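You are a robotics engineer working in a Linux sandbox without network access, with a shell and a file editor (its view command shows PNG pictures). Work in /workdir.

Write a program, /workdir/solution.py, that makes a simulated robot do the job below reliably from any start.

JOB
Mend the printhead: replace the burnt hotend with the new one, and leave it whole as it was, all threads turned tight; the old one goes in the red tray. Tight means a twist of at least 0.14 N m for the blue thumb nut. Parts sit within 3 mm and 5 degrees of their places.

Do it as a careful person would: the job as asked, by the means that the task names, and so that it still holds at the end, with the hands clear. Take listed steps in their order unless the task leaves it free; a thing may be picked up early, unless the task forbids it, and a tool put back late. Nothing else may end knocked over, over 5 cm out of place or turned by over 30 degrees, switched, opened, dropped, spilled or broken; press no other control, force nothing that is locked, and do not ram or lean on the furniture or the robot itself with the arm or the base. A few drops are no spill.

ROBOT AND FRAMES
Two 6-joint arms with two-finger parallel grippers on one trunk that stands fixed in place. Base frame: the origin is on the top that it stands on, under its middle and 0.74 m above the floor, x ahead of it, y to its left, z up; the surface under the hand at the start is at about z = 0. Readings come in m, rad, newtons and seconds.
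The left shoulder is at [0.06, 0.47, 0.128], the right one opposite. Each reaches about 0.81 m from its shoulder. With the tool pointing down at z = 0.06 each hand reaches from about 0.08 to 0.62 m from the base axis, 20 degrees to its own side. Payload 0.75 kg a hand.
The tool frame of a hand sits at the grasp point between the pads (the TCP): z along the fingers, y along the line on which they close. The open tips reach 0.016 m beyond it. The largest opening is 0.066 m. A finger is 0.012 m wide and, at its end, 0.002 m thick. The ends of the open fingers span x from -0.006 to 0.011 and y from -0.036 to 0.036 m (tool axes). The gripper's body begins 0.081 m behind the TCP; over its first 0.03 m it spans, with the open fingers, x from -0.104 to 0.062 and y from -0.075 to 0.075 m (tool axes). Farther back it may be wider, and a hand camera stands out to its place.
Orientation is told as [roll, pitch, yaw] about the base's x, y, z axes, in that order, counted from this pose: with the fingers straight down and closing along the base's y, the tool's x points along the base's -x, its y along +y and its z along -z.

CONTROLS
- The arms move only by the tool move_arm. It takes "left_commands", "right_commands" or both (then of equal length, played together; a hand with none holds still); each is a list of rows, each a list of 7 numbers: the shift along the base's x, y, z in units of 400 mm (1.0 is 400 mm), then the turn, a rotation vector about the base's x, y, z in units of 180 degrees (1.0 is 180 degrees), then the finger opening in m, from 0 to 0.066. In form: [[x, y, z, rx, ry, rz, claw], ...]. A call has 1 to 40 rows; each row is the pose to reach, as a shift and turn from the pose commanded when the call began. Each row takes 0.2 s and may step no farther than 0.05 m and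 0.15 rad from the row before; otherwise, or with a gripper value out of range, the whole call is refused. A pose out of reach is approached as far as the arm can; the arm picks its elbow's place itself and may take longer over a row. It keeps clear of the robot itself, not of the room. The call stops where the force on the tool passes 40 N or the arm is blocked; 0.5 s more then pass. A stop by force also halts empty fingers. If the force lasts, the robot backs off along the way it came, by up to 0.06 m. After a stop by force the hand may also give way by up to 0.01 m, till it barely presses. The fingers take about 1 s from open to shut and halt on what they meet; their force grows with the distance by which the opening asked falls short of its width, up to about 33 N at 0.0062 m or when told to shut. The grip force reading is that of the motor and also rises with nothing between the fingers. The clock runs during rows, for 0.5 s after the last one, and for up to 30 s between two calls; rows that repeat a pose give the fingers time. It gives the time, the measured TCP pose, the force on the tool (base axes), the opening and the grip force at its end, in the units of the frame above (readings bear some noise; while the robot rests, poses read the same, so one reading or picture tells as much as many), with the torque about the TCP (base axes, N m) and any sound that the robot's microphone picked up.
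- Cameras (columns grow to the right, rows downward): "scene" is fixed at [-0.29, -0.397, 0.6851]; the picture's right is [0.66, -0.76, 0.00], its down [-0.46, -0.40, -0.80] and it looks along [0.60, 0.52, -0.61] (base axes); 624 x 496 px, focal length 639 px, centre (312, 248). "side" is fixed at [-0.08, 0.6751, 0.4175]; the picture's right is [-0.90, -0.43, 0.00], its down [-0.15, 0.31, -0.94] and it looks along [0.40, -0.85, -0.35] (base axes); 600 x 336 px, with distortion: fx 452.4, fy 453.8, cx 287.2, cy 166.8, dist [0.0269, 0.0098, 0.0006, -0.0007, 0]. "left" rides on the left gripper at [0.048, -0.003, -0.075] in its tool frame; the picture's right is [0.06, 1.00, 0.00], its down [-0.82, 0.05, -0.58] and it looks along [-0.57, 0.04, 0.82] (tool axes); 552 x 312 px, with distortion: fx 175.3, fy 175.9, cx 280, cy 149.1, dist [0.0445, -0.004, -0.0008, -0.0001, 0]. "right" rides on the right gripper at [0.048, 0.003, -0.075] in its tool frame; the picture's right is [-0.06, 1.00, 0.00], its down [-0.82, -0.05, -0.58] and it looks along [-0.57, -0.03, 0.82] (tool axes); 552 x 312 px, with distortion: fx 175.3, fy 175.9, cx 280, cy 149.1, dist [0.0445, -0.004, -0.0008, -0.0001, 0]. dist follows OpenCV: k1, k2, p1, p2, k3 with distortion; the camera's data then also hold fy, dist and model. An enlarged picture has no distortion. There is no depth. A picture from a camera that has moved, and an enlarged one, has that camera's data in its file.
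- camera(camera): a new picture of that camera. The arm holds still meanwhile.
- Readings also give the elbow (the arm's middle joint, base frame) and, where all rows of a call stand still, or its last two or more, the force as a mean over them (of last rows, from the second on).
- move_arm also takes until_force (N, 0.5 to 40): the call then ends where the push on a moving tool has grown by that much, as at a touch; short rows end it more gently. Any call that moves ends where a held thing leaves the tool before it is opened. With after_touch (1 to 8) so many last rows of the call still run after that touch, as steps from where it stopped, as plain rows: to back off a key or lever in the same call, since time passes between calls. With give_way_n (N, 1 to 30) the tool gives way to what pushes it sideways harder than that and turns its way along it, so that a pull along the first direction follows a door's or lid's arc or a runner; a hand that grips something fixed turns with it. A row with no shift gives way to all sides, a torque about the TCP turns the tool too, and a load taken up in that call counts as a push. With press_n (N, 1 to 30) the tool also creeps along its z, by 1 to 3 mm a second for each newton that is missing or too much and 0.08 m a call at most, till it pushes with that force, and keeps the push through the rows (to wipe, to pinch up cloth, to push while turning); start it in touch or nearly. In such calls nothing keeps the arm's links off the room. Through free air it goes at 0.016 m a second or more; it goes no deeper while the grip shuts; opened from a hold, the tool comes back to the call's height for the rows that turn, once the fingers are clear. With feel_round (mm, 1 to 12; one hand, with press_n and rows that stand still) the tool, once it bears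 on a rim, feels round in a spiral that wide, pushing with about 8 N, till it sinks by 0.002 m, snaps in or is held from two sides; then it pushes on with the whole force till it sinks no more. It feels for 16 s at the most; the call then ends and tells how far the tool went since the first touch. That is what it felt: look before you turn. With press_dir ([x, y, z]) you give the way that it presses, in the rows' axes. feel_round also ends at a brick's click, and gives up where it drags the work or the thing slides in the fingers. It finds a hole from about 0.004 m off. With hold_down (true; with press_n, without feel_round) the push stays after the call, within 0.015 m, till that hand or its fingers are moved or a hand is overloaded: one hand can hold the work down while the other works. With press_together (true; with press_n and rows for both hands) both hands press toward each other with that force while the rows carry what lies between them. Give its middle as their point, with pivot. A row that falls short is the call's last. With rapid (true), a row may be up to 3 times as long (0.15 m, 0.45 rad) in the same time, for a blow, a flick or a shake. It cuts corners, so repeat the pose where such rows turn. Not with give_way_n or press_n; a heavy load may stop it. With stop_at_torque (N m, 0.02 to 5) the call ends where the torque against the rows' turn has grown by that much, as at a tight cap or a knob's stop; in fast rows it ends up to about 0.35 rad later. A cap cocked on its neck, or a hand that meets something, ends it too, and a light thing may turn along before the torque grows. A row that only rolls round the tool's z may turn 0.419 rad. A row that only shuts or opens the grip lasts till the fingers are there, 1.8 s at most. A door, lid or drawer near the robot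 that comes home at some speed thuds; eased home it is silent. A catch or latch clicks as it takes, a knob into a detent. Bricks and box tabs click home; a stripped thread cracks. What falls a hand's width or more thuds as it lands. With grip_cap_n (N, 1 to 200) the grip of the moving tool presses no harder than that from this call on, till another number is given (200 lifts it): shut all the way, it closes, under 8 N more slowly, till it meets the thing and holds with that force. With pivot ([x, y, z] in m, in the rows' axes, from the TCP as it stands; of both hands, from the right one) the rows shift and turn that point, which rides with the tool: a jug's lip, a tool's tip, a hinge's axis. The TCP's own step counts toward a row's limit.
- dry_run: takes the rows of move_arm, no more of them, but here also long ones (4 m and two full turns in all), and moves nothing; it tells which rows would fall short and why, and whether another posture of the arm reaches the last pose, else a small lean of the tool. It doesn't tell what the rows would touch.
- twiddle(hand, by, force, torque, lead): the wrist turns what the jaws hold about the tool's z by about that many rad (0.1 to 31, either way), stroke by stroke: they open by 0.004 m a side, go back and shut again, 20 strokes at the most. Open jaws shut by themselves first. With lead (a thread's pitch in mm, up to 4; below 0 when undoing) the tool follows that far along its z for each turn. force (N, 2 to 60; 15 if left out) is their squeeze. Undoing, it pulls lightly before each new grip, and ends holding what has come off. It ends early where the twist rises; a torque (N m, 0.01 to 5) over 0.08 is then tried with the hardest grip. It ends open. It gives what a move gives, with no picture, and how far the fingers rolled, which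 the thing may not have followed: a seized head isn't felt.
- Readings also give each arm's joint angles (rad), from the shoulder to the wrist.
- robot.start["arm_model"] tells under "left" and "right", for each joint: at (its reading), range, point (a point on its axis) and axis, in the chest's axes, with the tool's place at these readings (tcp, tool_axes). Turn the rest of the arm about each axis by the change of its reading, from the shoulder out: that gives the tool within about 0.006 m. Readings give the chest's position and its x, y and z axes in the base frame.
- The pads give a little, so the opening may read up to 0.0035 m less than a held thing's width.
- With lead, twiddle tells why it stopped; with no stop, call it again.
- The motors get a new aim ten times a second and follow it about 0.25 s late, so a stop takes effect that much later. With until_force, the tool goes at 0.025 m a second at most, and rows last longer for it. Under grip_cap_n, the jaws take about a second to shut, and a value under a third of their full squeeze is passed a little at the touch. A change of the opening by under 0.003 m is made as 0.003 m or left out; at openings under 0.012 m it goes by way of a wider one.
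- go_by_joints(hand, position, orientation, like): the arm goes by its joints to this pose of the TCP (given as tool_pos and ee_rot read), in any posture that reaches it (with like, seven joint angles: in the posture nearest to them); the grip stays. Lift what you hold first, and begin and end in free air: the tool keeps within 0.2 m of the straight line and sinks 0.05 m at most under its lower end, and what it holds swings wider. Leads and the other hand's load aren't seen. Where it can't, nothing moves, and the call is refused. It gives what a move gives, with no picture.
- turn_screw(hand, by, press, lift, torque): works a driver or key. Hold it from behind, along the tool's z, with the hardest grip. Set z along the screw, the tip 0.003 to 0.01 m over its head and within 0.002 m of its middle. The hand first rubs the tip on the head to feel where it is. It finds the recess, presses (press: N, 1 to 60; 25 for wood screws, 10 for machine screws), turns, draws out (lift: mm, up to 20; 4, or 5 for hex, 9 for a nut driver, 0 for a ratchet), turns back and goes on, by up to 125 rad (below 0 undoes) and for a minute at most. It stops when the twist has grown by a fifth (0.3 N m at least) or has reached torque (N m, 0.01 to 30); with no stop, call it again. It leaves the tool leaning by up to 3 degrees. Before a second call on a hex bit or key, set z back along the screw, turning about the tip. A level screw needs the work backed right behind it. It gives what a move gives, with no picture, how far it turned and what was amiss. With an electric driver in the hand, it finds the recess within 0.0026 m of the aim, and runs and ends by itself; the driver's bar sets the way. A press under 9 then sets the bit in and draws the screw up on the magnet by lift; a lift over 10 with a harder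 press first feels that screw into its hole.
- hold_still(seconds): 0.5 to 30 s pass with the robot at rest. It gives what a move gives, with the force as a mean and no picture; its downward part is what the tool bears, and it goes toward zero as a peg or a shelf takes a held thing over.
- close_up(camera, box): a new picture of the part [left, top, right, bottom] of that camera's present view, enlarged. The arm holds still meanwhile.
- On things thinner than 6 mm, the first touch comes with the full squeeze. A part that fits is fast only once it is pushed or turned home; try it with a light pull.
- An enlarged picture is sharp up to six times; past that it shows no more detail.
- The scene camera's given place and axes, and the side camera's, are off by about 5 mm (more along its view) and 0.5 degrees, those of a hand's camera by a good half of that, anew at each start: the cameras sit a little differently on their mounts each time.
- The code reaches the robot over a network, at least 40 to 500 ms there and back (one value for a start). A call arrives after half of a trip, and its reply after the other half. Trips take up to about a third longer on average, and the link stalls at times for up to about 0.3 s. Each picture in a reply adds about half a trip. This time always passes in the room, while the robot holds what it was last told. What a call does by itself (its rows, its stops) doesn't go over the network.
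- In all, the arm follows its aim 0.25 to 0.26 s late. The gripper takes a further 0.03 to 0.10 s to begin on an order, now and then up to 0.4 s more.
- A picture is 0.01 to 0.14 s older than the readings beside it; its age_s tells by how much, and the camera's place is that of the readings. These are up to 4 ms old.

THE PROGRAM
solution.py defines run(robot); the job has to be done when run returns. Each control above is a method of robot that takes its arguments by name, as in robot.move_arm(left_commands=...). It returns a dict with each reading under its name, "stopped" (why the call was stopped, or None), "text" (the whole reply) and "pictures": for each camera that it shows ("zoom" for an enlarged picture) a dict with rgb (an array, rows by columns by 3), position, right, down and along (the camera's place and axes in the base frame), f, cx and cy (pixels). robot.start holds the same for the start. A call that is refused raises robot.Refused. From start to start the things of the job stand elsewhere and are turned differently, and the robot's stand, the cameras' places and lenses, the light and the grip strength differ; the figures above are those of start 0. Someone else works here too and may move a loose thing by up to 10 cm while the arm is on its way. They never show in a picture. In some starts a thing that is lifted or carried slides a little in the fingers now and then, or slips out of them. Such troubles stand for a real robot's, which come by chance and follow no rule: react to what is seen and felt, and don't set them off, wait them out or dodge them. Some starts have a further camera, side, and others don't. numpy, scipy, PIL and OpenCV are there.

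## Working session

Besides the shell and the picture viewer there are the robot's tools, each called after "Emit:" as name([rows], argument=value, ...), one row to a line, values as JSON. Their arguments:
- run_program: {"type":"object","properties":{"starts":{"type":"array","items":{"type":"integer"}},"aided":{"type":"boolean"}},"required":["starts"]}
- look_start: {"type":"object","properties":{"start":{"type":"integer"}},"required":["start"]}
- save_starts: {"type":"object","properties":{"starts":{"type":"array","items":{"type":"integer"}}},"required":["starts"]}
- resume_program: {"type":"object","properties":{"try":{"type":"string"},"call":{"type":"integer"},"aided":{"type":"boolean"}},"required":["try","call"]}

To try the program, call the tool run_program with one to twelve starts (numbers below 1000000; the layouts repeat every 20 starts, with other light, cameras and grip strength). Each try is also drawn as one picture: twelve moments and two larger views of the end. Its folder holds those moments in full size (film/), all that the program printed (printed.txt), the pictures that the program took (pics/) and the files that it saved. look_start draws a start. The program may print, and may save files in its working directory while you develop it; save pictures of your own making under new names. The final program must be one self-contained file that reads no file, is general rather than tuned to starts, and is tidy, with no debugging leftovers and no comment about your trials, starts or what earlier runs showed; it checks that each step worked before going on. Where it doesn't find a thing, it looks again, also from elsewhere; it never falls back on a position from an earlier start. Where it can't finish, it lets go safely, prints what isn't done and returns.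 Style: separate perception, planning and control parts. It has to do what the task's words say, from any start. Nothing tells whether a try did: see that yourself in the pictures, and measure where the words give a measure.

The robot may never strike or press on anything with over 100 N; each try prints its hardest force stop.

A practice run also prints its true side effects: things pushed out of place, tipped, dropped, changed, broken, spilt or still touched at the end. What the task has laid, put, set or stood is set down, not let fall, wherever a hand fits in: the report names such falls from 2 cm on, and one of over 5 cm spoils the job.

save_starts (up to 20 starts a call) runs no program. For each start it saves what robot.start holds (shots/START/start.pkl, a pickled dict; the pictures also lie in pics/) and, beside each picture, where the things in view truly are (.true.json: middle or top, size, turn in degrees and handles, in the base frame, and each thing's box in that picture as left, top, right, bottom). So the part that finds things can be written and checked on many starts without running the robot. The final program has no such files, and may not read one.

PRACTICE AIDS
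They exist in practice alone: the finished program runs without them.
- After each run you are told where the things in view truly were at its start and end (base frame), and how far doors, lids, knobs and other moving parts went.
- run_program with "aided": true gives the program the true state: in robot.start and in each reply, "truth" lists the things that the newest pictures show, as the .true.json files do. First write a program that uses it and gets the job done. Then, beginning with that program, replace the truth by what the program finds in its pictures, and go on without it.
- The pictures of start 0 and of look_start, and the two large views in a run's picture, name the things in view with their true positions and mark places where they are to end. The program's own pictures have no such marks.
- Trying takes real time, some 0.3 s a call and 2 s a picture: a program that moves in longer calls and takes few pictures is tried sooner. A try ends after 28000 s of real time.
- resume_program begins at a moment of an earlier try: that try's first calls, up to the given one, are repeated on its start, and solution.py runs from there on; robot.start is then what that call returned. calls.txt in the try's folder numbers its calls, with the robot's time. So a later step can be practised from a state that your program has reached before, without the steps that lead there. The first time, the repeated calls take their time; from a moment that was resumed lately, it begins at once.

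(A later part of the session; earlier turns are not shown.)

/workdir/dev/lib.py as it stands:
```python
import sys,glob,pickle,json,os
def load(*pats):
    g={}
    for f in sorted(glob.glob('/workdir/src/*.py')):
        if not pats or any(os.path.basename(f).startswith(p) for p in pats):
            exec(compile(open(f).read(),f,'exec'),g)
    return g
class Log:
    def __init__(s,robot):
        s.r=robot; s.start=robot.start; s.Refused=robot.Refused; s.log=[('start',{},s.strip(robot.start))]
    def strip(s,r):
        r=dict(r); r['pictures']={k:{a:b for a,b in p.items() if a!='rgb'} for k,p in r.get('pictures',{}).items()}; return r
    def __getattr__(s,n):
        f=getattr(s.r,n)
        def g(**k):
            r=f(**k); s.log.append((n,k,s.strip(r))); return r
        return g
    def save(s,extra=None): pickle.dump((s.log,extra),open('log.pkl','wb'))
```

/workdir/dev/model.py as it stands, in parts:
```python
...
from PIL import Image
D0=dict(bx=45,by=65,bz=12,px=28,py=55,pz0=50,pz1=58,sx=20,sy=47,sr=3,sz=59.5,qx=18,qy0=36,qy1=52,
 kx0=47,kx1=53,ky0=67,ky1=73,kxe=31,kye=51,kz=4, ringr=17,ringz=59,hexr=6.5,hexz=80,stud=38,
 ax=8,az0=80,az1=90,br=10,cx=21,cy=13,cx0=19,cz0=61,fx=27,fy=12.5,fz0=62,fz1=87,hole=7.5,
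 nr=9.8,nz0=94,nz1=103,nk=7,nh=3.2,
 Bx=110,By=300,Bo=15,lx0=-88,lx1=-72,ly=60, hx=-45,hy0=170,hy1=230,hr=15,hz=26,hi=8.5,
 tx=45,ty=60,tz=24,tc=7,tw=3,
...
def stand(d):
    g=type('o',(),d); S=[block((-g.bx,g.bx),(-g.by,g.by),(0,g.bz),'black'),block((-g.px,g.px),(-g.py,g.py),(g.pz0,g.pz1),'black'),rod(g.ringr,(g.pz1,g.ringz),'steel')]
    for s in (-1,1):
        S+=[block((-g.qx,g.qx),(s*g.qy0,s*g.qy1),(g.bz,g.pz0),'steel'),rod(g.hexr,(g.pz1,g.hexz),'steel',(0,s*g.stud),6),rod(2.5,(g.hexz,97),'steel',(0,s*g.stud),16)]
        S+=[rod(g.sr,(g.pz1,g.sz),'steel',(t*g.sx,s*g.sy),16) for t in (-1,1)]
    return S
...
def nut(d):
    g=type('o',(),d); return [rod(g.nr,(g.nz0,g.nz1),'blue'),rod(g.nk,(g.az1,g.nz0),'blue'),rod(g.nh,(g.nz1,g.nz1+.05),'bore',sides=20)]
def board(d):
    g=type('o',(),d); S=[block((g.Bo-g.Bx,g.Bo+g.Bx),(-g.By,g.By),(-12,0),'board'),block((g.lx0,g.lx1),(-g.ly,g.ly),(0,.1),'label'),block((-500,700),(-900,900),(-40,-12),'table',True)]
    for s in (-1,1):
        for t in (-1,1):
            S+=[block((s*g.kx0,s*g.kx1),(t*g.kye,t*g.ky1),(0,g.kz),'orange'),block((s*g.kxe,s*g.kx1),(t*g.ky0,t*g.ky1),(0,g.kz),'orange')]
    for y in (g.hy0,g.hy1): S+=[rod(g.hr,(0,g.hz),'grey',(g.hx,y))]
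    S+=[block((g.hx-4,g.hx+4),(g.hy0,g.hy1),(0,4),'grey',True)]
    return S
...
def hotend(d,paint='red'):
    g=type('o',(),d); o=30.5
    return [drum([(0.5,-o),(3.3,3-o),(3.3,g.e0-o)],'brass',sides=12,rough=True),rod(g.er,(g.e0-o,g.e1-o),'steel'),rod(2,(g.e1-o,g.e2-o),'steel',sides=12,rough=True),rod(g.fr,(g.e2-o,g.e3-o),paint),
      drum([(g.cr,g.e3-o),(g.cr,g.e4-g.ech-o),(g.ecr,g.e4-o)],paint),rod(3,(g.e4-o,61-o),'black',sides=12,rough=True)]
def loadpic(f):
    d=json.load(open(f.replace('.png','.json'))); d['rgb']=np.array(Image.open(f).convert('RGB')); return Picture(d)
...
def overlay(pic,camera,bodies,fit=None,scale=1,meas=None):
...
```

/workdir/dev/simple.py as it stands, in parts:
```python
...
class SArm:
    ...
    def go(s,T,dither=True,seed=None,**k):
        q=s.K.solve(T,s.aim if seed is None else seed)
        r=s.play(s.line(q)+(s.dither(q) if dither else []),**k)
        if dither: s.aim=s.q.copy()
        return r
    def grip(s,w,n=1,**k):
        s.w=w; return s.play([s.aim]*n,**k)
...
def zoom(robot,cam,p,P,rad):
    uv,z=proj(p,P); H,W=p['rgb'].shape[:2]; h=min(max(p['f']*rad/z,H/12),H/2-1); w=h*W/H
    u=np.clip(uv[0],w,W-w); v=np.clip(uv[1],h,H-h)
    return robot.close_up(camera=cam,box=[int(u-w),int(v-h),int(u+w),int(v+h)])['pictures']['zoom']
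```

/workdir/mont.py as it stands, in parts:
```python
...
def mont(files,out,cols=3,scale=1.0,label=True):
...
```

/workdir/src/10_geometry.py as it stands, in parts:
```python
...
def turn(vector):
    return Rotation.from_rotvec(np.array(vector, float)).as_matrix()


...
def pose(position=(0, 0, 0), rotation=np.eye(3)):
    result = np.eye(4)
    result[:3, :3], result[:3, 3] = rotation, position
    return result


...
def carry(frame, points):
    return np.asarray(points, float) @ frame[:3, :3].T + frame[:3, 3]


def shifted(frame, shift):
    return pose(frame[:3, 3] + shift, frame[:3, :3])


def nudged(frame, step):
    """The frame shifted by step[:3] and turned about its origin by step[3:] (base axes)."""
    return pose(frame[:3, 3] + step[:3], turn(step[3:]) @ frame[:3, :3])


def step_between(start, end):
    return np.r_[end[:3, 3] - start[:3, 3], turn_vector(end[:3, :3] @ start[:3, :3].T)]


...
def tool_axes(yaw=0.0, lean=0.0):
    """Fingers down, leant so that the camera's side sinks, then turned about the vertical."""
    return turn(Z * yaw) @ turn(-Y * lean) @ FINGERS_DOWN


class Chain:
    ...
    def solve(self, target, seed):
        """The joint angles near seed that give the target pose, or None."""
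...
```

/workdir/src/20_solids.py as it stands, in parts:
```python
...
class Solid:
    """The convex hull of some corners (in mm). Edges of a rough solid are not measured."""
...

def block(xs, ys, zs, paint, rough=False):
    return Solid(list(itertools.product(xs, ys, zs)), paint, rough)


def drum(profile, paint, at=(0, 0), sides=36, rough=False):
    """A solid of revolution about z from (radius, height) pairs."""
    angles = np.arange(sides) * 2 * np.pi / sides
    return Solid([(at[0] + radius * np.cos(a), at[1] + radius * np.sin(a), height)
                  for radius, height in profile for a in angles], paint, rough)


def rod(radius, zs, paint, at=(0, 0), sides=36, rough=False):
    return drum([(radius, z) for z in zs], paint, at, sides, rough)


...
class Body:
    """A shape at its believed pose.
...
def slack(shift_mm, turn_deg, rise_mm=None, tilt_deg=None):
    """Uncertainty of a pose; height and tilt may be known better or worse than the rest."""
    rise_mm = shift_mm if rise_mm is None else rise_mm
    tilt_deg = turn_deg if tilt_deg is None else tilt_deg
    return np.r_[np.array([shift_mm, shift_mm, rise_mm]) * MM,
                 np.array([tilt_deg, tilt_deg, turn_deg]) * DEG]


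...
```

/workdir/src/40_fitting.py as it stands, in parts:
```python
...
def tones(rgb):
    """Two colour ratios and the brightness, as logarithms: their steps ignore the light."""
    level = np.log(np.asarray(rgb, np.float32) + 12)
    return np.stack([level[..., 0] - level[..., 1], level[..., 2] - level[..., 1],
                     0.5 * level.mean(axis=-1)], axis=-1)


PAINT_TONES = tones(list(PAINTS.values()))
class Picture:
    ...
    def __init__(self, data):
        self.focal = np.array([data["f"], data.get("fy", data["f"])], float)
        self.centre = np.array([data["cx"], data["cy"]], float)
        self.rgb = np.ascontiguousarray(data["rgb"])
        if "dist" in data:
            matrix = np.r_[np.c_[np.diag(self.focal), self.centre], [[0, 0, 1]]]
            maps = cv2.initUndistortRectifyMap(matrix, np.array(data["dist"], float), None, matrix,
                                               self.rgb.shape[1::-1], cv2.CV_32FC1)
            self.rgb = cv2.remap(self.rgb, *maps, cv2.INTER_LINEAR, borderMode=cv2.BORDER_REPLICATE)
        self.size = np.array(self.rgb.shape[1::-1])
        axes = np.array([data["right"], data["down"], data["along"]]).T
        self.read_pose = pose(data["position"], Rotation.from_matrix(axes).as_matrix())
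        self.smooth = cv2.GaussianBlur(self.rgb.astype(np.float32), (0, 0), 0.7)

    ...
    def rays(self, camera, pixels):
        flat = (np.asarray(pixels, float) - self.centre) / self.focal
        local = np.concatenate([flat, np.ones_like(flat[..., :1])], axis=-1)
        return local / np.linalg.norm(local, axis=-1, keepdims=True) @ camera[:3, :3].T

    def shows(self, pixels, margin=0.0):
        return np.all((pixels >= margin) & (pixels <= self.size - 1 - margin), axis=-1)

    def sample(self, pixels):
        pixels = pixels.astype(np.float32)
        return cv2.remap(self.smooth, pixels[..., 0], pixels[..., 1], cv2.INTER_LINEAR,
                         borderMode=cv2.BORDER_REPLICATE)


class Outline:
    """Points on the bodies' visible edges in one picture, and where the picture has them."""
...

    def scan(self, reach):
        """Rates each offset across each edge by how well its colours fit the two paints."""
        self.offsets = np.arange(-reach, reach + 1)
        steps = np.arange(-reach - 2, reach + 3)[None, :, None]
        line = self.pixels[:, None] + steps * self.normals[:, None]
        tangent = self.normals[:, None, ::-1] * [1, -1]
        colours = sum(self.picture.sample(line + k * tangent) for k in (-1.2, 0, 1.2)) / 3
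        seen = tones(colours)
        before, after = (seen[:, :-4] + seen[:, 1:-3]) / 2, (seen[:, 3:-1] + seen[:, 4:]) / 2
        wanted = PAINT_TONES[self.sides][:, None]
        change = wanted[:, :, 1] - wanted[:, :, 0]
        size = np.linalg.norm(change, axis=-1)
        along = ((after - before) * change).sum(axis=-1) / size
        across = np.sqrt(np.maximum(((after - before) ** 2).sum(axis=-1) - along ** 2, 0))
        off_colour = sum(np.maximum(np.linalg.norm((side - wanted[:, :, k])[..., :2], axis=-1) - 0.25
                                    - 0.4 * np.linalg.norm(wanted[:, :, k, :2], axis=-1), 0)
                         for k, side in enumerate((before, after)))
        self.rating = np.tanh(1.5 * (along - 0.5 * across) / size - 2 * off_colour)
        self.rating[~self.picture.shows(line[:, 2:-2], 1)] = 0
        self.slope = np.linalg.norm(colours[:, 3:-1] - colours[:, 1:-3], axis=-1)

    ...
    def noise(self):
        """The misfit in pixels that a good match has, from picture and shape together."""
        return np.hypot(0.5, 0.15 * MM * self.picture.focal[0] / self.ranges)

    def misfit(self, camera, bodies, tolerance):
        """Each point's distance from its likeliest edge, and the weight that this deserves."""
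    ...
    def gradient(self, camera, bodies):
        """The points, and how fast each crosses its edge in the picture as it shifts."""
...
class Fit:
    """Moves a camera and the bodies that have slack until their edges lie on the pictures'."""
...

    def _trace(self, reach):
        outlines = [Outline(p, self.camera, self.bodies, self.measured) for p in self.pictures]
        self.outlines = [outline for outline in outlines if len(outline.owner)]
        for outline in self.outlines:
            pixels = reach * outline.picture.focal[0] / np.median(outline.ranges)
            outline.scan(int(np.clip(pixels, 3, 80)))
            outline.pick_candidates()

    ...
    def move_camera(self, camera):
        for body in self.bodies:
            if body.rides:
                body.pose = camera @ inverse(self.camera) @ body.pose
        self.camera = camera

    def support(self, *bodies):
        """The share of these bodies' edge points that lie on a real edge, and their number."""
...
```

View /workdir/view/a.png

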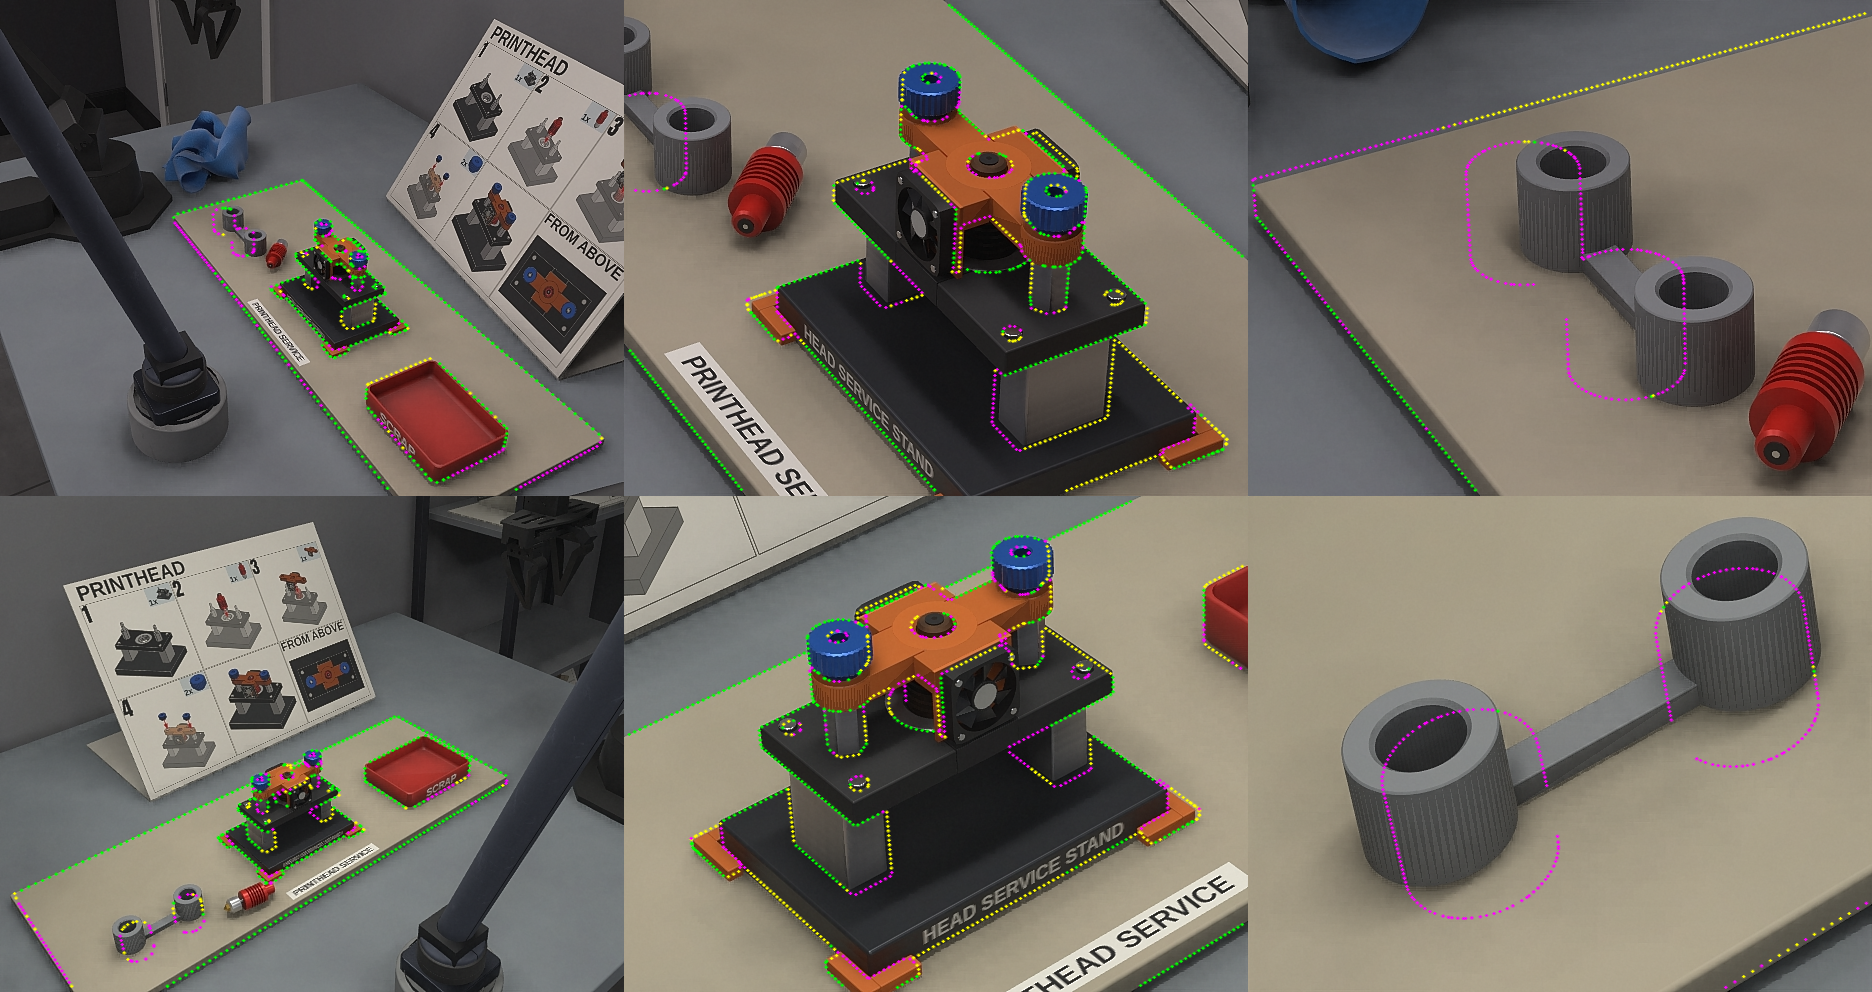

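```bash
cd /workdir; python3 - <<'E'
s=open('src/40_fitting.py').read()
old=s[s.index("        wanted = PAINT_TONES[self.sides][:, None]"):s.index("        self.rating[~self.picture")]
s=s.replace(old,"        self.rating = self._rate(before, after)\n")
s=s.replace('''    def scan(self, reach):''','''    def _rate(self, before, after):
        """From -1 to 1: how well the tones on both sides of each point fit its two paints."""
        wanted = PAINT_TONES[self.sides][:, None]
        change = wanted[:, :, 1] - wanted[:, :, 0]
        size = np.linalg.norm(change, axis=-1)
        along = ((after - before) * change).sum(axis=-1) / size
        across = np.sqrt(np.maximum(((after - before) ** 2).sum(axis=-1) - along ** 2, 0))
        off_colour = sum(np.maximum(np.linalg.norm((side - wanted[:, :, k])[..., :2], axis=-1) - 0.25
                                    - 0.4 * np.linalg.norm(wanted[:, :, k, :2], axis=-1), 0)
                         for k, side in enumerate((before, after)))
        return np.tanh(1.5 * (along - 0.5 * across) / size - 2 * off_colour)

    def rate_turns(self, camera, turns):
        """How well the outline fits if the camera is in truth turned by each of the turns."""
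        local = np.einsum("ni,kij->nkj", self.picture.rays(camera, self.pixels), turns @ camera[:3, :3])
        pixels = local[..., :2] / local[..., 2:] * self.picture.focal + self.picture.centre
        before, after = (tones(self.picture.sample(pixels + k * self.normals[:, None])) for k in (-2.5, 2.5))
        return (np.maximum(self._rate(before, after), 0) * self.picture.shows(pixels, 3)).sum(axis=0)

    def scan(self, reach):''')
s=s.replace('''    def _trace(self, reach):''','''    def search(self, spread):
        """Turns the camera to where the first picture fits best, for a start far off."""
        outline = Outline(self.pictures[0], self.camera, self.bodies,
                          [wanted and not body.rides for wanted, body in zip(self.measured, self.bodies)])
        if len(outline.owner):
            grid = list(itertools.product(np.linspace(-spread, spread, 15), repeat=3))
            turns = Rotation.from_rotvec(grid).as_matrix()
            ratings = np.concatenate([outline.rate_turns(self.camera, part) for part in np.array_split(turns, 8)])
            self.move_camera(pose(self.camera[:3, 3], turns[ratings.argmax()] @ self.camera[:3, :3]))
        return self

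    def _trace(self, reach):''')
open('src/40_fitting.py','w').write(s)
E
cat > dev/ba.py <<'E'
from model import *
def locate(o,bodies):
    idx=np.zeros((len(o.owner),3)); 
    for b,body in enumerate(bodies):
        m=np.flatnonzero(o.owner==b)
        if not len(m): continue
        off=np.cumsum([0]+[len(s.corners) for s in body.solids]); C=np.concatenate([s.corners for s in body.solids])
        E=np.concatenate([s.edges+k for s,k in zip(body.solids,off)]); pt=np.concatenate([[s.paint]*len(s.edges) for s in body.solids])
        a,d=C[E[:,0]],C[E[:,1]]-C[E[:,0]]
        t=np.clip(np.einsum('nek,ek->ne',o.local[m][:,None]-a,d)/(d*d).sum(1),0,1)
        dist=np.linalg.norm(a+t[...,None]*d-o.local[m][:,None],axis=-1)+(pt[None]!=o.paint[m][:,None])
        e=dist.argmin(1); idx[m]=np.c_[E[e],t[np.arange(len(m)),e]]
    return idx
def bundle(D,makers,groups,free,reaches,sig=2.0,shared=None,verbose=True):
    """makers: name->f(d)->solids ; groups: dicts(pics,camera,cslack,bodies); body.kind names the maker; bodies with slack are free (may be shared among groups)"""
    D=dict(D); D00=dict(D)
    fb=[]
    for g in groups:
        for b in g['bodies']:
            if b.slack is not None and b not in fb: fb.append(b)
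    nd=len(free); N=nd+6*len(groups)+6*len(fb); travel=np.zeros(N)
    lim=np.concatenate([np.full(nd,sig)]+[g['cslack'] for g in groups]+[b.slack for b in fb])
    cor=lambda S: np.concatenate([s.corners for s in S])
    for reach in reaches:
        S={k:f(D) for k,f in makers.items()}; C={k:cor(v) for k,v in S.items()}
        dC={k:np.zeros(C[k].shape+(nd,)) for k in S}
        for j,name in enumerate(free):
            for k,f in makers.items():
                if name in USES(k,f,D): dC[k][...,j]=(cor(f({**D,name:D[name]+0.01}))-C[k])/0.01
        for g in groups:
            for b in g['bodies']:
                if getattr(b,'kind',None): b.solids=S[b.kind]
            F=Fit(g['pics'],g['camera'],g['cslack'],g['bodies'],g.get('only')); F._trace(reach); g['F']=F
            for o in F.outlines:
                idx=locate(o,g['bodies']); o.dl=np.zeros((len(idx),3,nd))
                for n,b in enumerate(g['bodies']):
                    m=o.owner==n
                    if getattr(b,'kind',None):
                        i,j,t=idx[m,0].astype(int),idx[m,1].astype(int),idx[m,2][:,None,None]; o.dl[m]=dC[b.kind][i]*(1-t)+dC[b.kind][j]*t
        for share in (0.6,0.4,0.25,0.15):
            H=np.diag(1/np.maximum(lim,1e-9)**2); v=-H@travel; cnt=0;ss=0
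            for gi,g in enumerate(groups):
                B=g['bodies']
                for o in g['F'].outlines:
                    gaps,trust=o.misfit(g['camera'],B,share*o.offsets[-1]); P,G=o.gradient(g['camera'],B)
                    R=np.array([b.pose[:3,:3] for b in B])[o.owner]
                    rows=np.zeros((len(gaps),N)); rows[:,:nd]=np.einsum('ni,nij,njd->nd',G,R,o.dl)
                    rows[:,nd+6*gi:nd+6*gi+6]=-np.c_[G,np.cross(P-g['camera'][:3,3],G)]
                    for n,b in enumerate(B):
                        if b in fb:
                            k=nd+6*len(groups)+6*fb.index(b); m=o.owner==n; rows[m,k:k+6]=np.c_[G,np.cross(P-b.position,G)][m]
                    w=trust/o.noise()**2/3; H+=rows.T@(rows*w[:,None]); v+=rows.T@(w*gaps)
            Cv=np.linalg.inv(H); st=Cv@v; travel+=st
            for j,name in enumerate(free): D[name]+=st[j]
            for gi,g in enumerate(groups):
                g['camera']=nudged(g['camera'],st[nd+6*gi:nd+6*gi+6]); g['F'].camera=g['camera']
                for o in g['F'].outlines: o.local=o.local+o.dl@st[:nd]
            for k,b in enumerate(fb): k=nd+6*len(groups)+6*k; b.pose=nudged(b.pose,st[k:k+6])
    if verbose: print(' '.join(f'{n}={D[n]:.2f}±{np.sqrt(Cv[j,j]):.2f}' for j,n in enumerate(free)))
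    return D
_U={}
def USES(k,f,D):
    if k not in _U:
        cor=lambda S: np.concatenate([s.corners for s in S]); C=cor(f(D)); _U[k]={n for n in D if np.abs(cor(f({**D,n:D[n]+0.01}))-C).max()>0}
    return _U[k]
E
cat > dev/t2.py <<'E'
import sys; sys.path.insert(0,'/workdir/dev'); sys.path.insert(0,'/workdir')
from ba import *; from mont import mont
import time,pickle
np.set_printoptions(precision=2,suppress=True,linewidth=200)
D=dict(D0,hx=-35,hy0=165,hy1=230,qx=16,qy0=38,qy1=54,sx=21,sy=46,ky0=66.5,kx0=46.5)
makers=dict(board=board,stand=stand,cover=cover,nut=nut,tray=tray,hotend=hotend)
def world(d,P,Hn,yaw):
    O=pose([*P,0.012]); B=[]
    for n,k,T,sl in (('board','board',O,None),('stand','stand',O,None),('cover','cover',O,None),('n1','nut',shifted(O,[0,.038,0]),None),('n2','nut',shifted(O,[0,-.038,0]),None),
       ('tray','tray',shifted(O,[-0.015,-0.205,0]),None),('new','hotend',pose(Hn,turn(Z*yaw*DEG)@turn(X*np.pi/2)),slack(2,5,0.1,1))):
        b=Body(n,makers[k](d),T,sl); b.kind=k; B.append(b)
    B.append(Body('old',hotend(d,'burnt'),shifted(O,[0,0,0.0625])))
    return B
groups=[]
for run,P,Hn,yaw,sets in (('006_start25',(0.235,0.07),[0.221,0.197,0.023],-46,([5,6,7,8,9,10],[12,13,14,15,16],[20,21],[24,25],[29,30,31],[34,35,36],[39,40,41],[43,44,45],[48,49,50],[60,61],[64,65,67])),('006_start4',(0.285,-0.03),[0.22,0.076,0.023],-7,([5,6,7,8,9,10],[12,13,15,16],[20,21],[24,25]))):
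    B=world(D,P,Hn,yaw)
    for s in sets:
        pics=[loadpic(glob) for n in s for glob in __import__('glob').glob(f'/workdir/runs/{run}/pics/{n:03d}_*.png')]
        t=time.time(); fixed=[b for b in B if b.slack is None]
        if s[0]<20: F=Fit(pics[:1],pics[0].read_pose,slack(5,0.6),B,fixed).run([0.02,0.01])
        else: F=Fit(pics[:1],pics[0].read_pose,slack(10,3),B,fixed).search(0.12).run([0.012,0.006])
        F=Fit(pics,F.camera,slack(3,1),B,fixed).run([0.004,0.002])
        st=step_between(pics[0].read_pose,F.camera)
        print(run,s,round(time.time()-t,2),np.array(F.support(*B)),st[:3]/MM,st[3:]/DEG)
        groups.append(dict(pics=pics,camera=F.camera,cslack=slack(5,1),bodies=B))
free=[k for k in D if k not in ('stud','Bx','By','Bo','nz1','tw','hi','bx','by')]
D=bundle(D,makers,groups,free,[0.005,0.003,0.002,0.0015,0.001],sig=3)
pickle.dump(D,open('/workdir/dev/D1.pkl','wb'))
ims=[overlay(groups[g]['pics'][k],groups[g]['camera'],groups[g]['bodies']) for g,k in ((0,1),(11,3),(11,4),(5,0),(5,1),(8,1))]
mont(ims,'/workdir/view/a.png',3)
E
python3 dev/t2.py
```

```text
006_start25 [5, 6, 7, 8, 9, 10] 0.26 [   0.44 1506.  ] [-5.74  4.86 -1.94] [ 0.36 -0.09  0.54]
006_start25 [12, 13, 14, 15, 16] 0.19 [   0.41 1067.  ] [-0.95  6.12  0.38] [-0.17 -0.08  0.18]
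006_start25 [20, 21] 0.32 [  0.51 192.  ] [ 1.56  2.8  -4.85] [ 0.71  0.29 -0.27]
006_start25 [24, 25] 0.39 [  0.43 187.  ] [ 2.89  1.76 -4.19] [ 1.04  0.48 -0.38]
006_start25 [29, 30, 31] 0.46 [  0.37 508.  ] [ 2.85  0.75 -4.6 ] [1.2  0.35 0.14]
006_start25 [34, 35, 36] 0.49 [  0.33 538.  ] [ 1.57  0.88 -4.1 ] [ 1.09  0.08 -0.07]
006_start25 [39, 40, 41] 0.48 [  0.51 689.  ] [ 1.49  1.45 -4.15] [ 0.31 -0.11 -0.04]
006_start25 [43, 44, 45] 0.43 [  0.58 878.  ] [ 0.83 -0.51 -4.36] [ 0.48  0.09 -0.08]
006_start25 [48, 49, 50] 0.44 [  0.47 705.  ] [ 2.03 -0.1  -1.6 ] [ 1.21 -0.31  0.55]
006_start25 [60, 61] 0.25 [  0.7 260. ] [7.27 1.41 1.61] [-1.3   1.48 -3.71]
006_start25 [64, 65, 67] 0.52 [  0.34 510.  ] [ 8.44 -0.65  0.75] [-1.38  1.02 -3.39]
006_start4 [5, 6, 7, 8, 9, 10] 0.24 [   0.41 1305.  ] [-9.67 -3.95  2.31] [ 1.02 -0.26  0.06]
006_start4 [12, 13, 15, 16] 0.18 [  0.37 943.  ] [-7.49 -9.98  0.06] [ 0.3  -0.59  0.22]
006_start4 [20, 21] 0.29 [  0.44 190.  ] [1.78 2.96 0.57] [ 0.62  1.05 -1.59]
006_start4 [24, 25] 0.47 [  0.37 197.  ] [-2.15  5.15 -0.89] [ 0.69  0.37 -1.1 ]
bz=13.40±0.04 px=26.98±0.03 py=55.05±0.03 pz0=50.48±0.06 pz1=60.09±0.05 sx=21.00±3.00 sy=46.00±3.00 sr=3.00±3.00 sz=59.50±3.00 qx=15.89±0.06 qy0=36.56±0.12 qy1=51.90±0.08 kx0=44.53±0.56 kx1=51.86±0.03 ky0=66.60±0.46 ky1=71.93±0.04 kxe=29.38±0.09 kye=49.40±0.09 kz=4.69±0.07 ringr=18.35±0.05 ringz=60.50±0.26 hexr=7.02±0.04 hexz=80.00±3.00 ax=9.04±0.03 az0=80.63±0.05 az1=90.31±0.05 br=10.09±0.03 cx=21.06±0.02 cy=15.97±0.03 cx0=19.18±0.06 cz0=61.41±0.16 fx=27.17±0.04 fy=13.79±0.06 fz0=61.09±2.48 fz1=89.86±0.07 hole=6.54±0.04 nr=10.42±0.02 nz0=94.89±0.10 nk=6.64±0.11 nh=3.00±0.03 lx0=-88.00±3.00 lx1=-72.00±3.00 ly=60.00±3.00 hx=-30.12±0.04 hy0=160.85±0.05 hy1=231.28±0.07 hr=15.15±0.02 hz=25.63±0.06 tx=45.07±0.07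 ty=60.23±0.11 tz=23.43±0.10 tc=9.35±0.32 e0=5.43±0.99 e1=17.17±1.12 er=7.97±0.53 e2=22.14±0.98 e3=47.65±0.98 fr=10.94±0.03 cr=5.91±0.05 e4=59.79±0.98 ech=1.07±0.18 ecr=4.67±0.30
```

View /workdir/view/a.png

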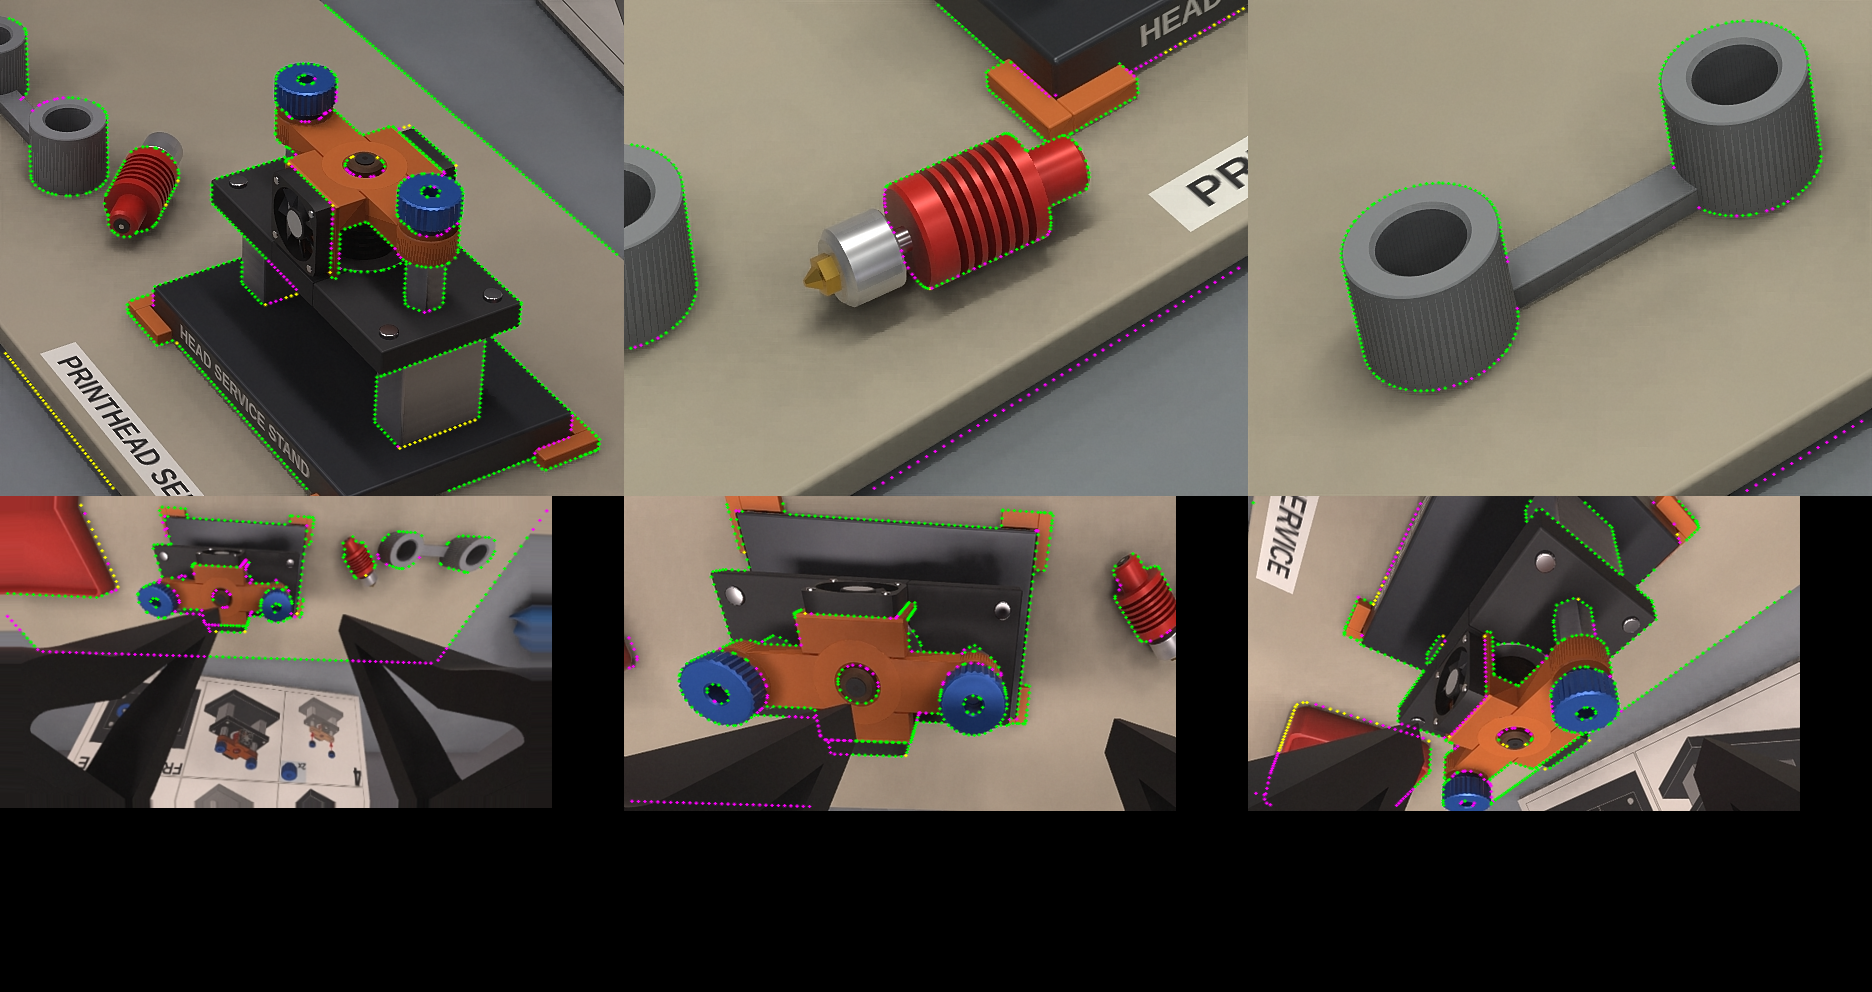

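```bash
cd /workdir; python3 - <<'E'
s=open('src/20_solids.py').read()
s=s.replace('''def block(xs, ys, zs, paint, rough=False):
    return Solid(list(itertools.product(xs, ys, zs)), paint, rough)
''','''def block(xs, ys, zs, paint, rough=False, bevel=0.0):
    corners = np.array(list(itertools.product(xs, ys, zs)), float)
    if bevel:
        inward = np.sign(corners.mean(axis=0) - corners) * bevel
        corners = np.concatenate([corners + inward * (1 - axis) for axis in (X, Y, Z)])
    return Solid(corners, paint, rough)
''')
open('src/20_solids.py','w').write(s)
s=open('dev/model.py').read()
s=s.replace("(0,g.bz),'black')","(0,g.bz),'black',bevel=g.bb)").replace("(g.pz0,g.pz1),'black')","(g.pz0,g.pz1),'black',bevel=g.pb)").replace("(-12,0),'board')","(-12,0),'board',bevel=g.Bb)")
s=s.replace("(0,g.kz),'orange')","(0,g.kz),'orange',bevel=g.kb)").replace("D0=dict(","D0=dict(bb=1,pb=0.5,Bb=1.5,kb=0.4,nb=0.4,Bs=0,")
s=s.replace("[rod(g.nr,(g.nz0,g.nz1),'blue')","[drum([(g.nr-g.nb,g.nz0),(g.nr,g.nz0+g.nb),(g.nr,g.nz1-g.nb),(g.nr-g.nb,g.nz1)],'blue')")
open('dev/model.py','w').write(s)
s=open('dev/t2.py').read()
s=s.replace("D=dict(D0,hx=-35,hy0=165,hy1=230,qx=16,qy0=38,qy1=54,sx=21,sy=46,ky0=66.5,kx0=46.5)","D={**D0,**pickle.load(open('/workdir/dev/D1.pkl','rb'))}; D.update(sz=61.5,kx0=46,ky0=66,bz=14,fz0=62,ringz=60.6)")
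s=s.replace("'hi','bx','by')","'hi','bx','by','hexz','Bs')").replace("D1.pkl','wb'","D2.pkl','wb'")
s=s[:s.index('ims=[')]+'''
for g in groups:
    for o in g['F'].outlines:
        gaps,tr=o.misfit(g['camera'],g['bodies'],1.5); p=o.picture
        A=np.c_[o.normals,(o.normals*(o.pixels-p.size/2)).sum(1)/100]; w=tr
        x=np.linalg.solve(A.T@(A*w[:,None])+np.eye(3),A.T@(w*gaps))
        print(p.focal[0],len(gaps),x,end=' | ')
    print()
'''
open('dev/t2.py','w').write(s)
s=open('src/40_fitting.py').read()
s=s.replace('self.centre = np.array([data["cx"], data["cy"]], float)','self.centre = np.array([data["cx"], data["cy"]], float) - 0.5')
open('src/40_fitting.py','w').write(s)
E
python3 dev/t2.py | tail -16
```

```text
bb=0.88±0.07 pb=0.50±0.09 Bb=1.49±0.08 kb=-0.25±0.15 nb=0.85±0.08 bz=13.61±0.08 px=26.98±0.04 py=54.98±0.05 pz0=49.79±0.08 pz1=59.85±0.07 sx=20.07±0.04 sy=48.04±0.05 sr=2.63±0.04 sz=61.72±0.15 qx=15.86±0.05 qy0=36.47±0.10 qy1=51.67±0.07 kx0=44.77±1.06 kx1=51.42±0.15 ky0=66.11±0.59 ky1=71.37±0.17 kxe=29.45±0.19 kye=49.44±0.19 kz=4.27±0.16 ringr=18.46±0.05 ringz=59.99±0.24 hexr=7.05±0.03 ax=9.03±0.03 az0=80.11±0.07 az1=89.63±0.06 br=10.01±0.03 cx=20.99±0.02 cy=15.96±0.03 cx0=19.09±0.06 cz0=60.97±0.14 fx=27.01±0.04 fy=13.87±0.06 fz0=63.11±0.77 fz1=89.30±0.08 hole=6.51±0.04 nr=10.41±0.02 nz0=93.57±0.14 nk=6.43±0.12 nh=3.01±0.05 lx0=-88.00±3.00 lx1=-72.00±3.00 ly=60.00±3.00 hx=-30.12±0.04 hy0=160.14±0.06 hy1=230.23±0.08 hr=15.08±0.02 hz=25.47±0.07 tx=45.01±0.06 ty=59.92±0.09 tz=22.83±0.10 tc=8.29±0.25 e0=5.96±0.99 e1=17.48±1.17 er=7.86±0.66 e2=22.57±0.98 e3=47.90±0.98 fr=10.85±0.03 cr=5.88±0.05 e4=60.01±0.99 ech=1.09±0.22 ecr=4.51±0.40
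757.8 510 [ 0.06  0.06 -0.  ] | 2657.4 941 [ 0.02 -0.02 -0.02] | 4071.8 866 [-0.04 -0.01  0.02] | 4088.2 545 [-0.02 -0.01 -0.07] | 4071.8 446 [ 0.09 -0.05 -0.07] | 2743.1 305 [ 0.22 -0.08 -0.11] | 
452.6 308 [ 0.08  0.21 -0.1 ] | 1540.5 878 [ 0.03 -0.02 -0.04] | 2694.0 813 [ 0.02 -0.12  0.02] | 2702.0 276 [-0.14 -0.04  0.  ] | 2046.9 317 [0.01 0.09 0.01] | 
175.3 283 [-0.02 -0.02  0.02] | 468.2 200 [-0.01  0.08  0.  ] | 
175.3 397 [0.04 0.01 0.02] | 959.0 212 [-0.06  0.03 -0.09] | 
175.3 385 [-0.02  0.04  0.05] | 373.6 537 [-0.    0.12  0.02] | 730.9 485 [ 0.02 -0.09 -0.05] | 
175.3 441 [0.04 0.05 0.08] | 371.5 588 [0.04 0.08 0.03] | 722.9 570 [-0.04 -0.08 -0.03] | 
175.3 405 [ 0.08 -0.13  0.02] | 373.6 548 [0.06 0.03 0.08] | 669.0 386 [-0.07 -0.07 -0.09] | 
175.3 327 [ 0.02 -0.04 -0.1 ] | 409.3 601 [0.02 0.09 0.05] | 780.2 563 [-0.03 -0.08 -0.05] | 
175.3 357 [ 0.06 -0.05  0.  ] | 403.2 621 [-0.02  0.06  0.01] | 791.6 533 [ 0.01 -0.04 -0.01] | 
175.3 208 [ 0.02 -0.1  -0.08] | 411.0 159 [0.03 0.02 0.06] | 
175.3 440 [-0.11 -0.03  0.02] | 362.1 585 [-0.06  0.06  0.06] | 702.4 455 [ 0.06 -0.   -0.09] | 
736.3 511 [-0.17  0.01 -0.14] | 2576.8 847 [-0.    0.05 -0.01] | 4071.8 880 [ 0.02 -0.01  0.  ] | 4071.8 288 [ 0.03 -0.1   0.02] | 3830.4 234 [-0.05 -0.02 -0.  ] | 3595.3 416 [ 0.05 -0.01  0.03] | 
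519.2 347 [ 0.14  0.2  -0.46] | 1816.6 836 [-0.04  0.02  0.03] | 2690.0 719 [ 0.04 -0.12 -0.02] | 2694.0 755 [-0.02  0.07  0.05] | 
175.3 293 [ 0.02 -0.01  0.01] | 470.4 170 [-0.01  0.11  0.01] | 
175.3 474 [ 0.07  0.04 -0.02] | 959.8 194 [-0.01 -0.06  0.03] | 
```

```bash
cd /workdir; cat > solution.py <<'E'
import sys; sys.path.insert(0,'/workdir/dev')
from simple import *
def run(robot):
    robot=lib.Log(robot); tags=[]
    try: main(robot,tags)
    finally: robot.save(tags)
def main(robot,tags):
    th={t['name']:t for t in robot.start['truth']}
    P=np.array(th['printhead']['centre']); P[2]=0
    L,R=SArm(robot,'left'),SArm(robot,'right')
    R.go(pose([0.22,-0.40,0.25],tool_axes()),False); L.go(pose([0.22,0.40,0.25],tool_axes()),False)
    def rec(tag,A,pics): tags.append((tag,A.h if A else None,A.last if A else None,pics))
    ps=robot.camera(camera='scene')['pictures']['scene']
    rec('scene',None,[zoom(robot,'scene',ps,P+[0,0,0.05],0.3),zoom(robot,'scene',ps,P+[0,0,0.06],0.085)])
    def shots(tag,A,items):
        p=robot.camera(camera=A.h)['pictures'][A.h]
        rec(tag,A,[p]+[zoom(robot,A.h,p,Q,rad) for Q,rad in items])
    tip=lambda A: carry(A.T,[0,0,0.008])
    for A,s in ((L,1),(R,-1)):
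        A.go(pose(P+[0,s*0.1,0.19],tool_axes()),False)
        for yaw in (0,60,-60,-120):
            A.go(pose(P+[0,s*0.038,0.145],tool_axes(s*yaw*DEG))); shots('roll',A,[(P+[0,s*0.02,0.07],0.06)])
        A.go(pose(P+[-0.01,s*0.14,0.15],tool_axes()),False)
        A.go(pose(P+[-0.01,s*0.14,0.12],tool_axes()))
        for w in (0.066,0.045,0.026,0.012):
            A.grip(w,2); shots('finger',A,[(tip(A),0.026)])
        for yaw,w in ((0,0.066),(-50,0.03),(-100,0.066),(45,0.03)):
            A.w=w; A.go(pose(P+[-0.01,s*0.15,0.13],tool_axes(s*yaw*DEG))); shots('out_hand',A,[(tip(A),0.026)])
            rec('out',A,[zoom(robot,'scene',ps,carry(A.T,[0,0,-0.08]),0.13), zoom(robot,'scene',ps,carry(A.T,[0,0,-0.02]),0.04)])
        A.w=0.066; A.go(pose([0.22,s*0.40,0.25],tool_axes()),False)
E
```

```text
(no output)
```

Emit:
run_program(starts=[20,28,18], aided=true)

```text
start 20: the program ran to its end; ended at 128 s after 101 calls; force stops 0; side effects: none; picture: runs/007_start20/film.png
truly, at the start (base frame, m): new hotend middle [0.201, 0.133, 0.023], turned 171.0 degrees; orange fan cover middle [0.285, 0.02, 0.087], turned -90.0 degrees; blue thumb nut middle [0.285, 0.058, 0.108], turned -90.0 degrees; blue thumb nut middle [0.285, -0.018, 0.108], turned -90.0 degrees; burnt hotend middle [0.285, 0.02, 0.074], turned -90.0 degrees; head scrap top [0.27, -0.185, 0.016], turned -90.0 degrees; red tray middle [0.27, -0.185, 0.024], turned -90.0 degrees; printhead middle [0.285, 0.02, 0.06], turned -90.0 degrees; printhead kit board middle [0.3, 0.02, 0.019], turned -90.0 degrees; leaflet middle [0.583, -0.059, 0.133], turned -101.0 degrees; blue cloth middle [0.314, 0.465, 0.023], its own corners [[0.237, 0.488, 0.001], [0.244, 0.376,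 0.007], [0.391, 0.499, 0.001], [0.298, 0.526, 0.018]], 21% lying open
truly, at the end (base frame, m): new hotend middle [0.201, 0.133, 0.023], turned 171.0 degrees; orange fan cover middle [0.285, 0.02, 0.087], turned -90.0 degrees; blue thumb nut middle [0.285, 0.058, 0.108], turned -90.0 degrees; blue thumb nut middle [0.285, -0.018, 0.108], turned -90.0 degrees; burnt hotend middle [0.285, 0.02, 0.074], turned -90.0 degrees; head scrap top [0.27, -0.185, 0.016], turned -90.0 degrees; blue cloth middle [0.314, 0.465, 0.023], its own corners [[0.237, 0.488, 0.001], [0.244, 0.376, 0.007], [0.391, 0.499, 0.001], [0.298, 0.526, 0.018]], 21% lying open; red tray middle [0.27, -0.185, 0.024], turned -90.0 degrees; printhead middle [0.285, 0.02, 0.06], turned -90.0 degrees

start 28: the program ran to its end; ended at 119 s after 101 calls; force stops 0; side effects: none; picture: runs/007_start28/film.png
truly, at the start (base frame, m): new hotend middle [0.207, 0.157, 0.023], turned 95.0 degrees; orange fan cover middle [0.285, -0.03, 0.087], turned -90.0 degrees; blue thumb nut middle [0.285, 0.008, 0.108], turned -90.0 degrees; blue thumb nut middle [0.285, -0.068, 0.108], turned -90.0 degrees; burnt hotend middle [0.285, -0.03, 0.074], turned -90.0 degrees; head scrap top [0.27, -0.235, 0.016], turned -90.0 degrees; red tray middle [0.27, -0.235, 0.024], turned -90.0 degrees; printhead middle [0.285, -0.03, 0.06], turned -90.0 degrees; printhead kit board middle [0.3, -0.03, 0.019], turned -90.0 degrees; leaflet middle [0.581, -0.029, 0.133], turned -83.0 degrees; blue cloth middle [0.314, 0.415, 0.023], its own corners [[0.237, 0.438, 0.001], [0.244, 0.326, 0.007], [0.391, 0.449, 0.001], [0.298, 0.476, 0.018]], 21% lying open
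truly, at the end (base frame, m): new hotend middle [0.207, 0.157, 0.023], turned 95.0 degrees; orange fan cover middle [0.285, -0.03, 0.087], turned -90.0 degrees; blue thumb nut middle [0.285, 0.008, 0.108], turned -90.0 degrees; blue thumb nut middle [0.285, -0.068, 0.108], turned -90.0 degrees; burnt hotend middle [0.285, -0.03, 0.074], turned -90.0 degrees; head scrap top [0.27, -0.235, 0.016], turned -90.0 degrees; blue cloth middle [0.314, 0.415, 0.023], its own corners [[0.237, 0.438, 0.001], [0.244, 0.326, 0.007], [0.391, 0.449, 0.001], [0.298, 0.476, 0.018]], 21% lying open; red tray middle [0.27, -0.235, 0.024], turned -90.0 degrees; printhead middle [0.285, -0.03, 0.06], turned -90.0 degrees

start 18: the program ran to its end; ended at 167 s after 101 calls; force stops 0; side effects: none; picture: runs/007_start18/film.png
truly, at the start (base frame, m): new hotend middle [0.261, 0.149, 0.023], turned -44.0 degrees; orange fan cover middle [0.285, 0.02, 0.087], turned -90.0 degrees; blue thumb nut middle [0.285, 0.058, 0.108], turned -90.0 degrees; blue thumb nut middle [0.285, -0.018, 0.108], turned -90.0 degrees; burnt hotend middle [0.285, 0.02, 0.074], turned -90.0 degrees; head scrap top [0.27, -0.185, 0.016], turned -90.0 degrees; red tray middle [0.27, -0.185, 0.024], turned -90.0 degrees; printhead middle [0.285, 0.02, 0.06], turned -90.0 degrees; printhead kit board middle [0.3, 0.02, 0.019], turned -90.0 degrees; leaflet middle [0.574, 0.072, 0.133], turned -96.0 degrees; blue cloth middle [0.314, 0.465, 0.023], its own corners [[0.237, 0.489, 0.001], [0.244, 0.376, 0.007], [0.391, 0.499, 0.001], [0.298, 0.526, 0.018]], 21% lying open
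truly, at the end (base frame, m): new hotend middle [0.261, 0.149, 0.023], turned -44.0 degrees; orange fan cover middle [0.285, 0.02, 0.087], turned -90.0 degrees; blue thumb nut middle [0.285, 0.058, 0.108], turned -90.0 degrees; blue thumb nut middle [0.285, -0.018, 0.108], turned -90.0 degrees; burnt hotend middle [0.285, 0.02, 0.074], turned -90.0 degrees; head scrap top [0.27, -0.185, 0.016], turned -90.0 degrees; blue cloth middle [0.314, 0.465, 0.023], its own corners [[0.237, 0.489, 0.001], [0.244, 0.376, 0.007], [0.391, 0.499, 0.001], [0.298, 0.526, 0.018]], 21% lying open; red tray middle [0.27, -0.185, 0.024], turned -90.0 degrees; printhead middle [0.285, 0.02, 0.06], turned -90.0 degrees
```

```bash
cd /workdir; cat > dev/t3.py <<'E'
import sys; sys.path.insert(0,'/workdir/dev'); sys.path.insert(0,'/workdir')
from ba import *; from mont import mont
import pickle
log,tags=pickle.load(open('/workdir/runs/007_start28/log.pkl','rb'))
ims=[]
for t in tags:
    if t[0]=='out' and t[1]=='left': ims+=[Image.fromarray(p['rgb']).crop((60,0,564,496)) for p in t[3]]
ims=ims[0::2]+ims[1::2]
mont(ims,'/workdir/view/a.png',4,0.9)
ims=[Image.fromarray(t[3][1]['rgb']) for t in tags if t[0]=='finger' and t[1]=='left']
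mont(ims,'/workdir/view/b.png',2)
E
python3 dev/t3.py
```

```text
(no output)
```

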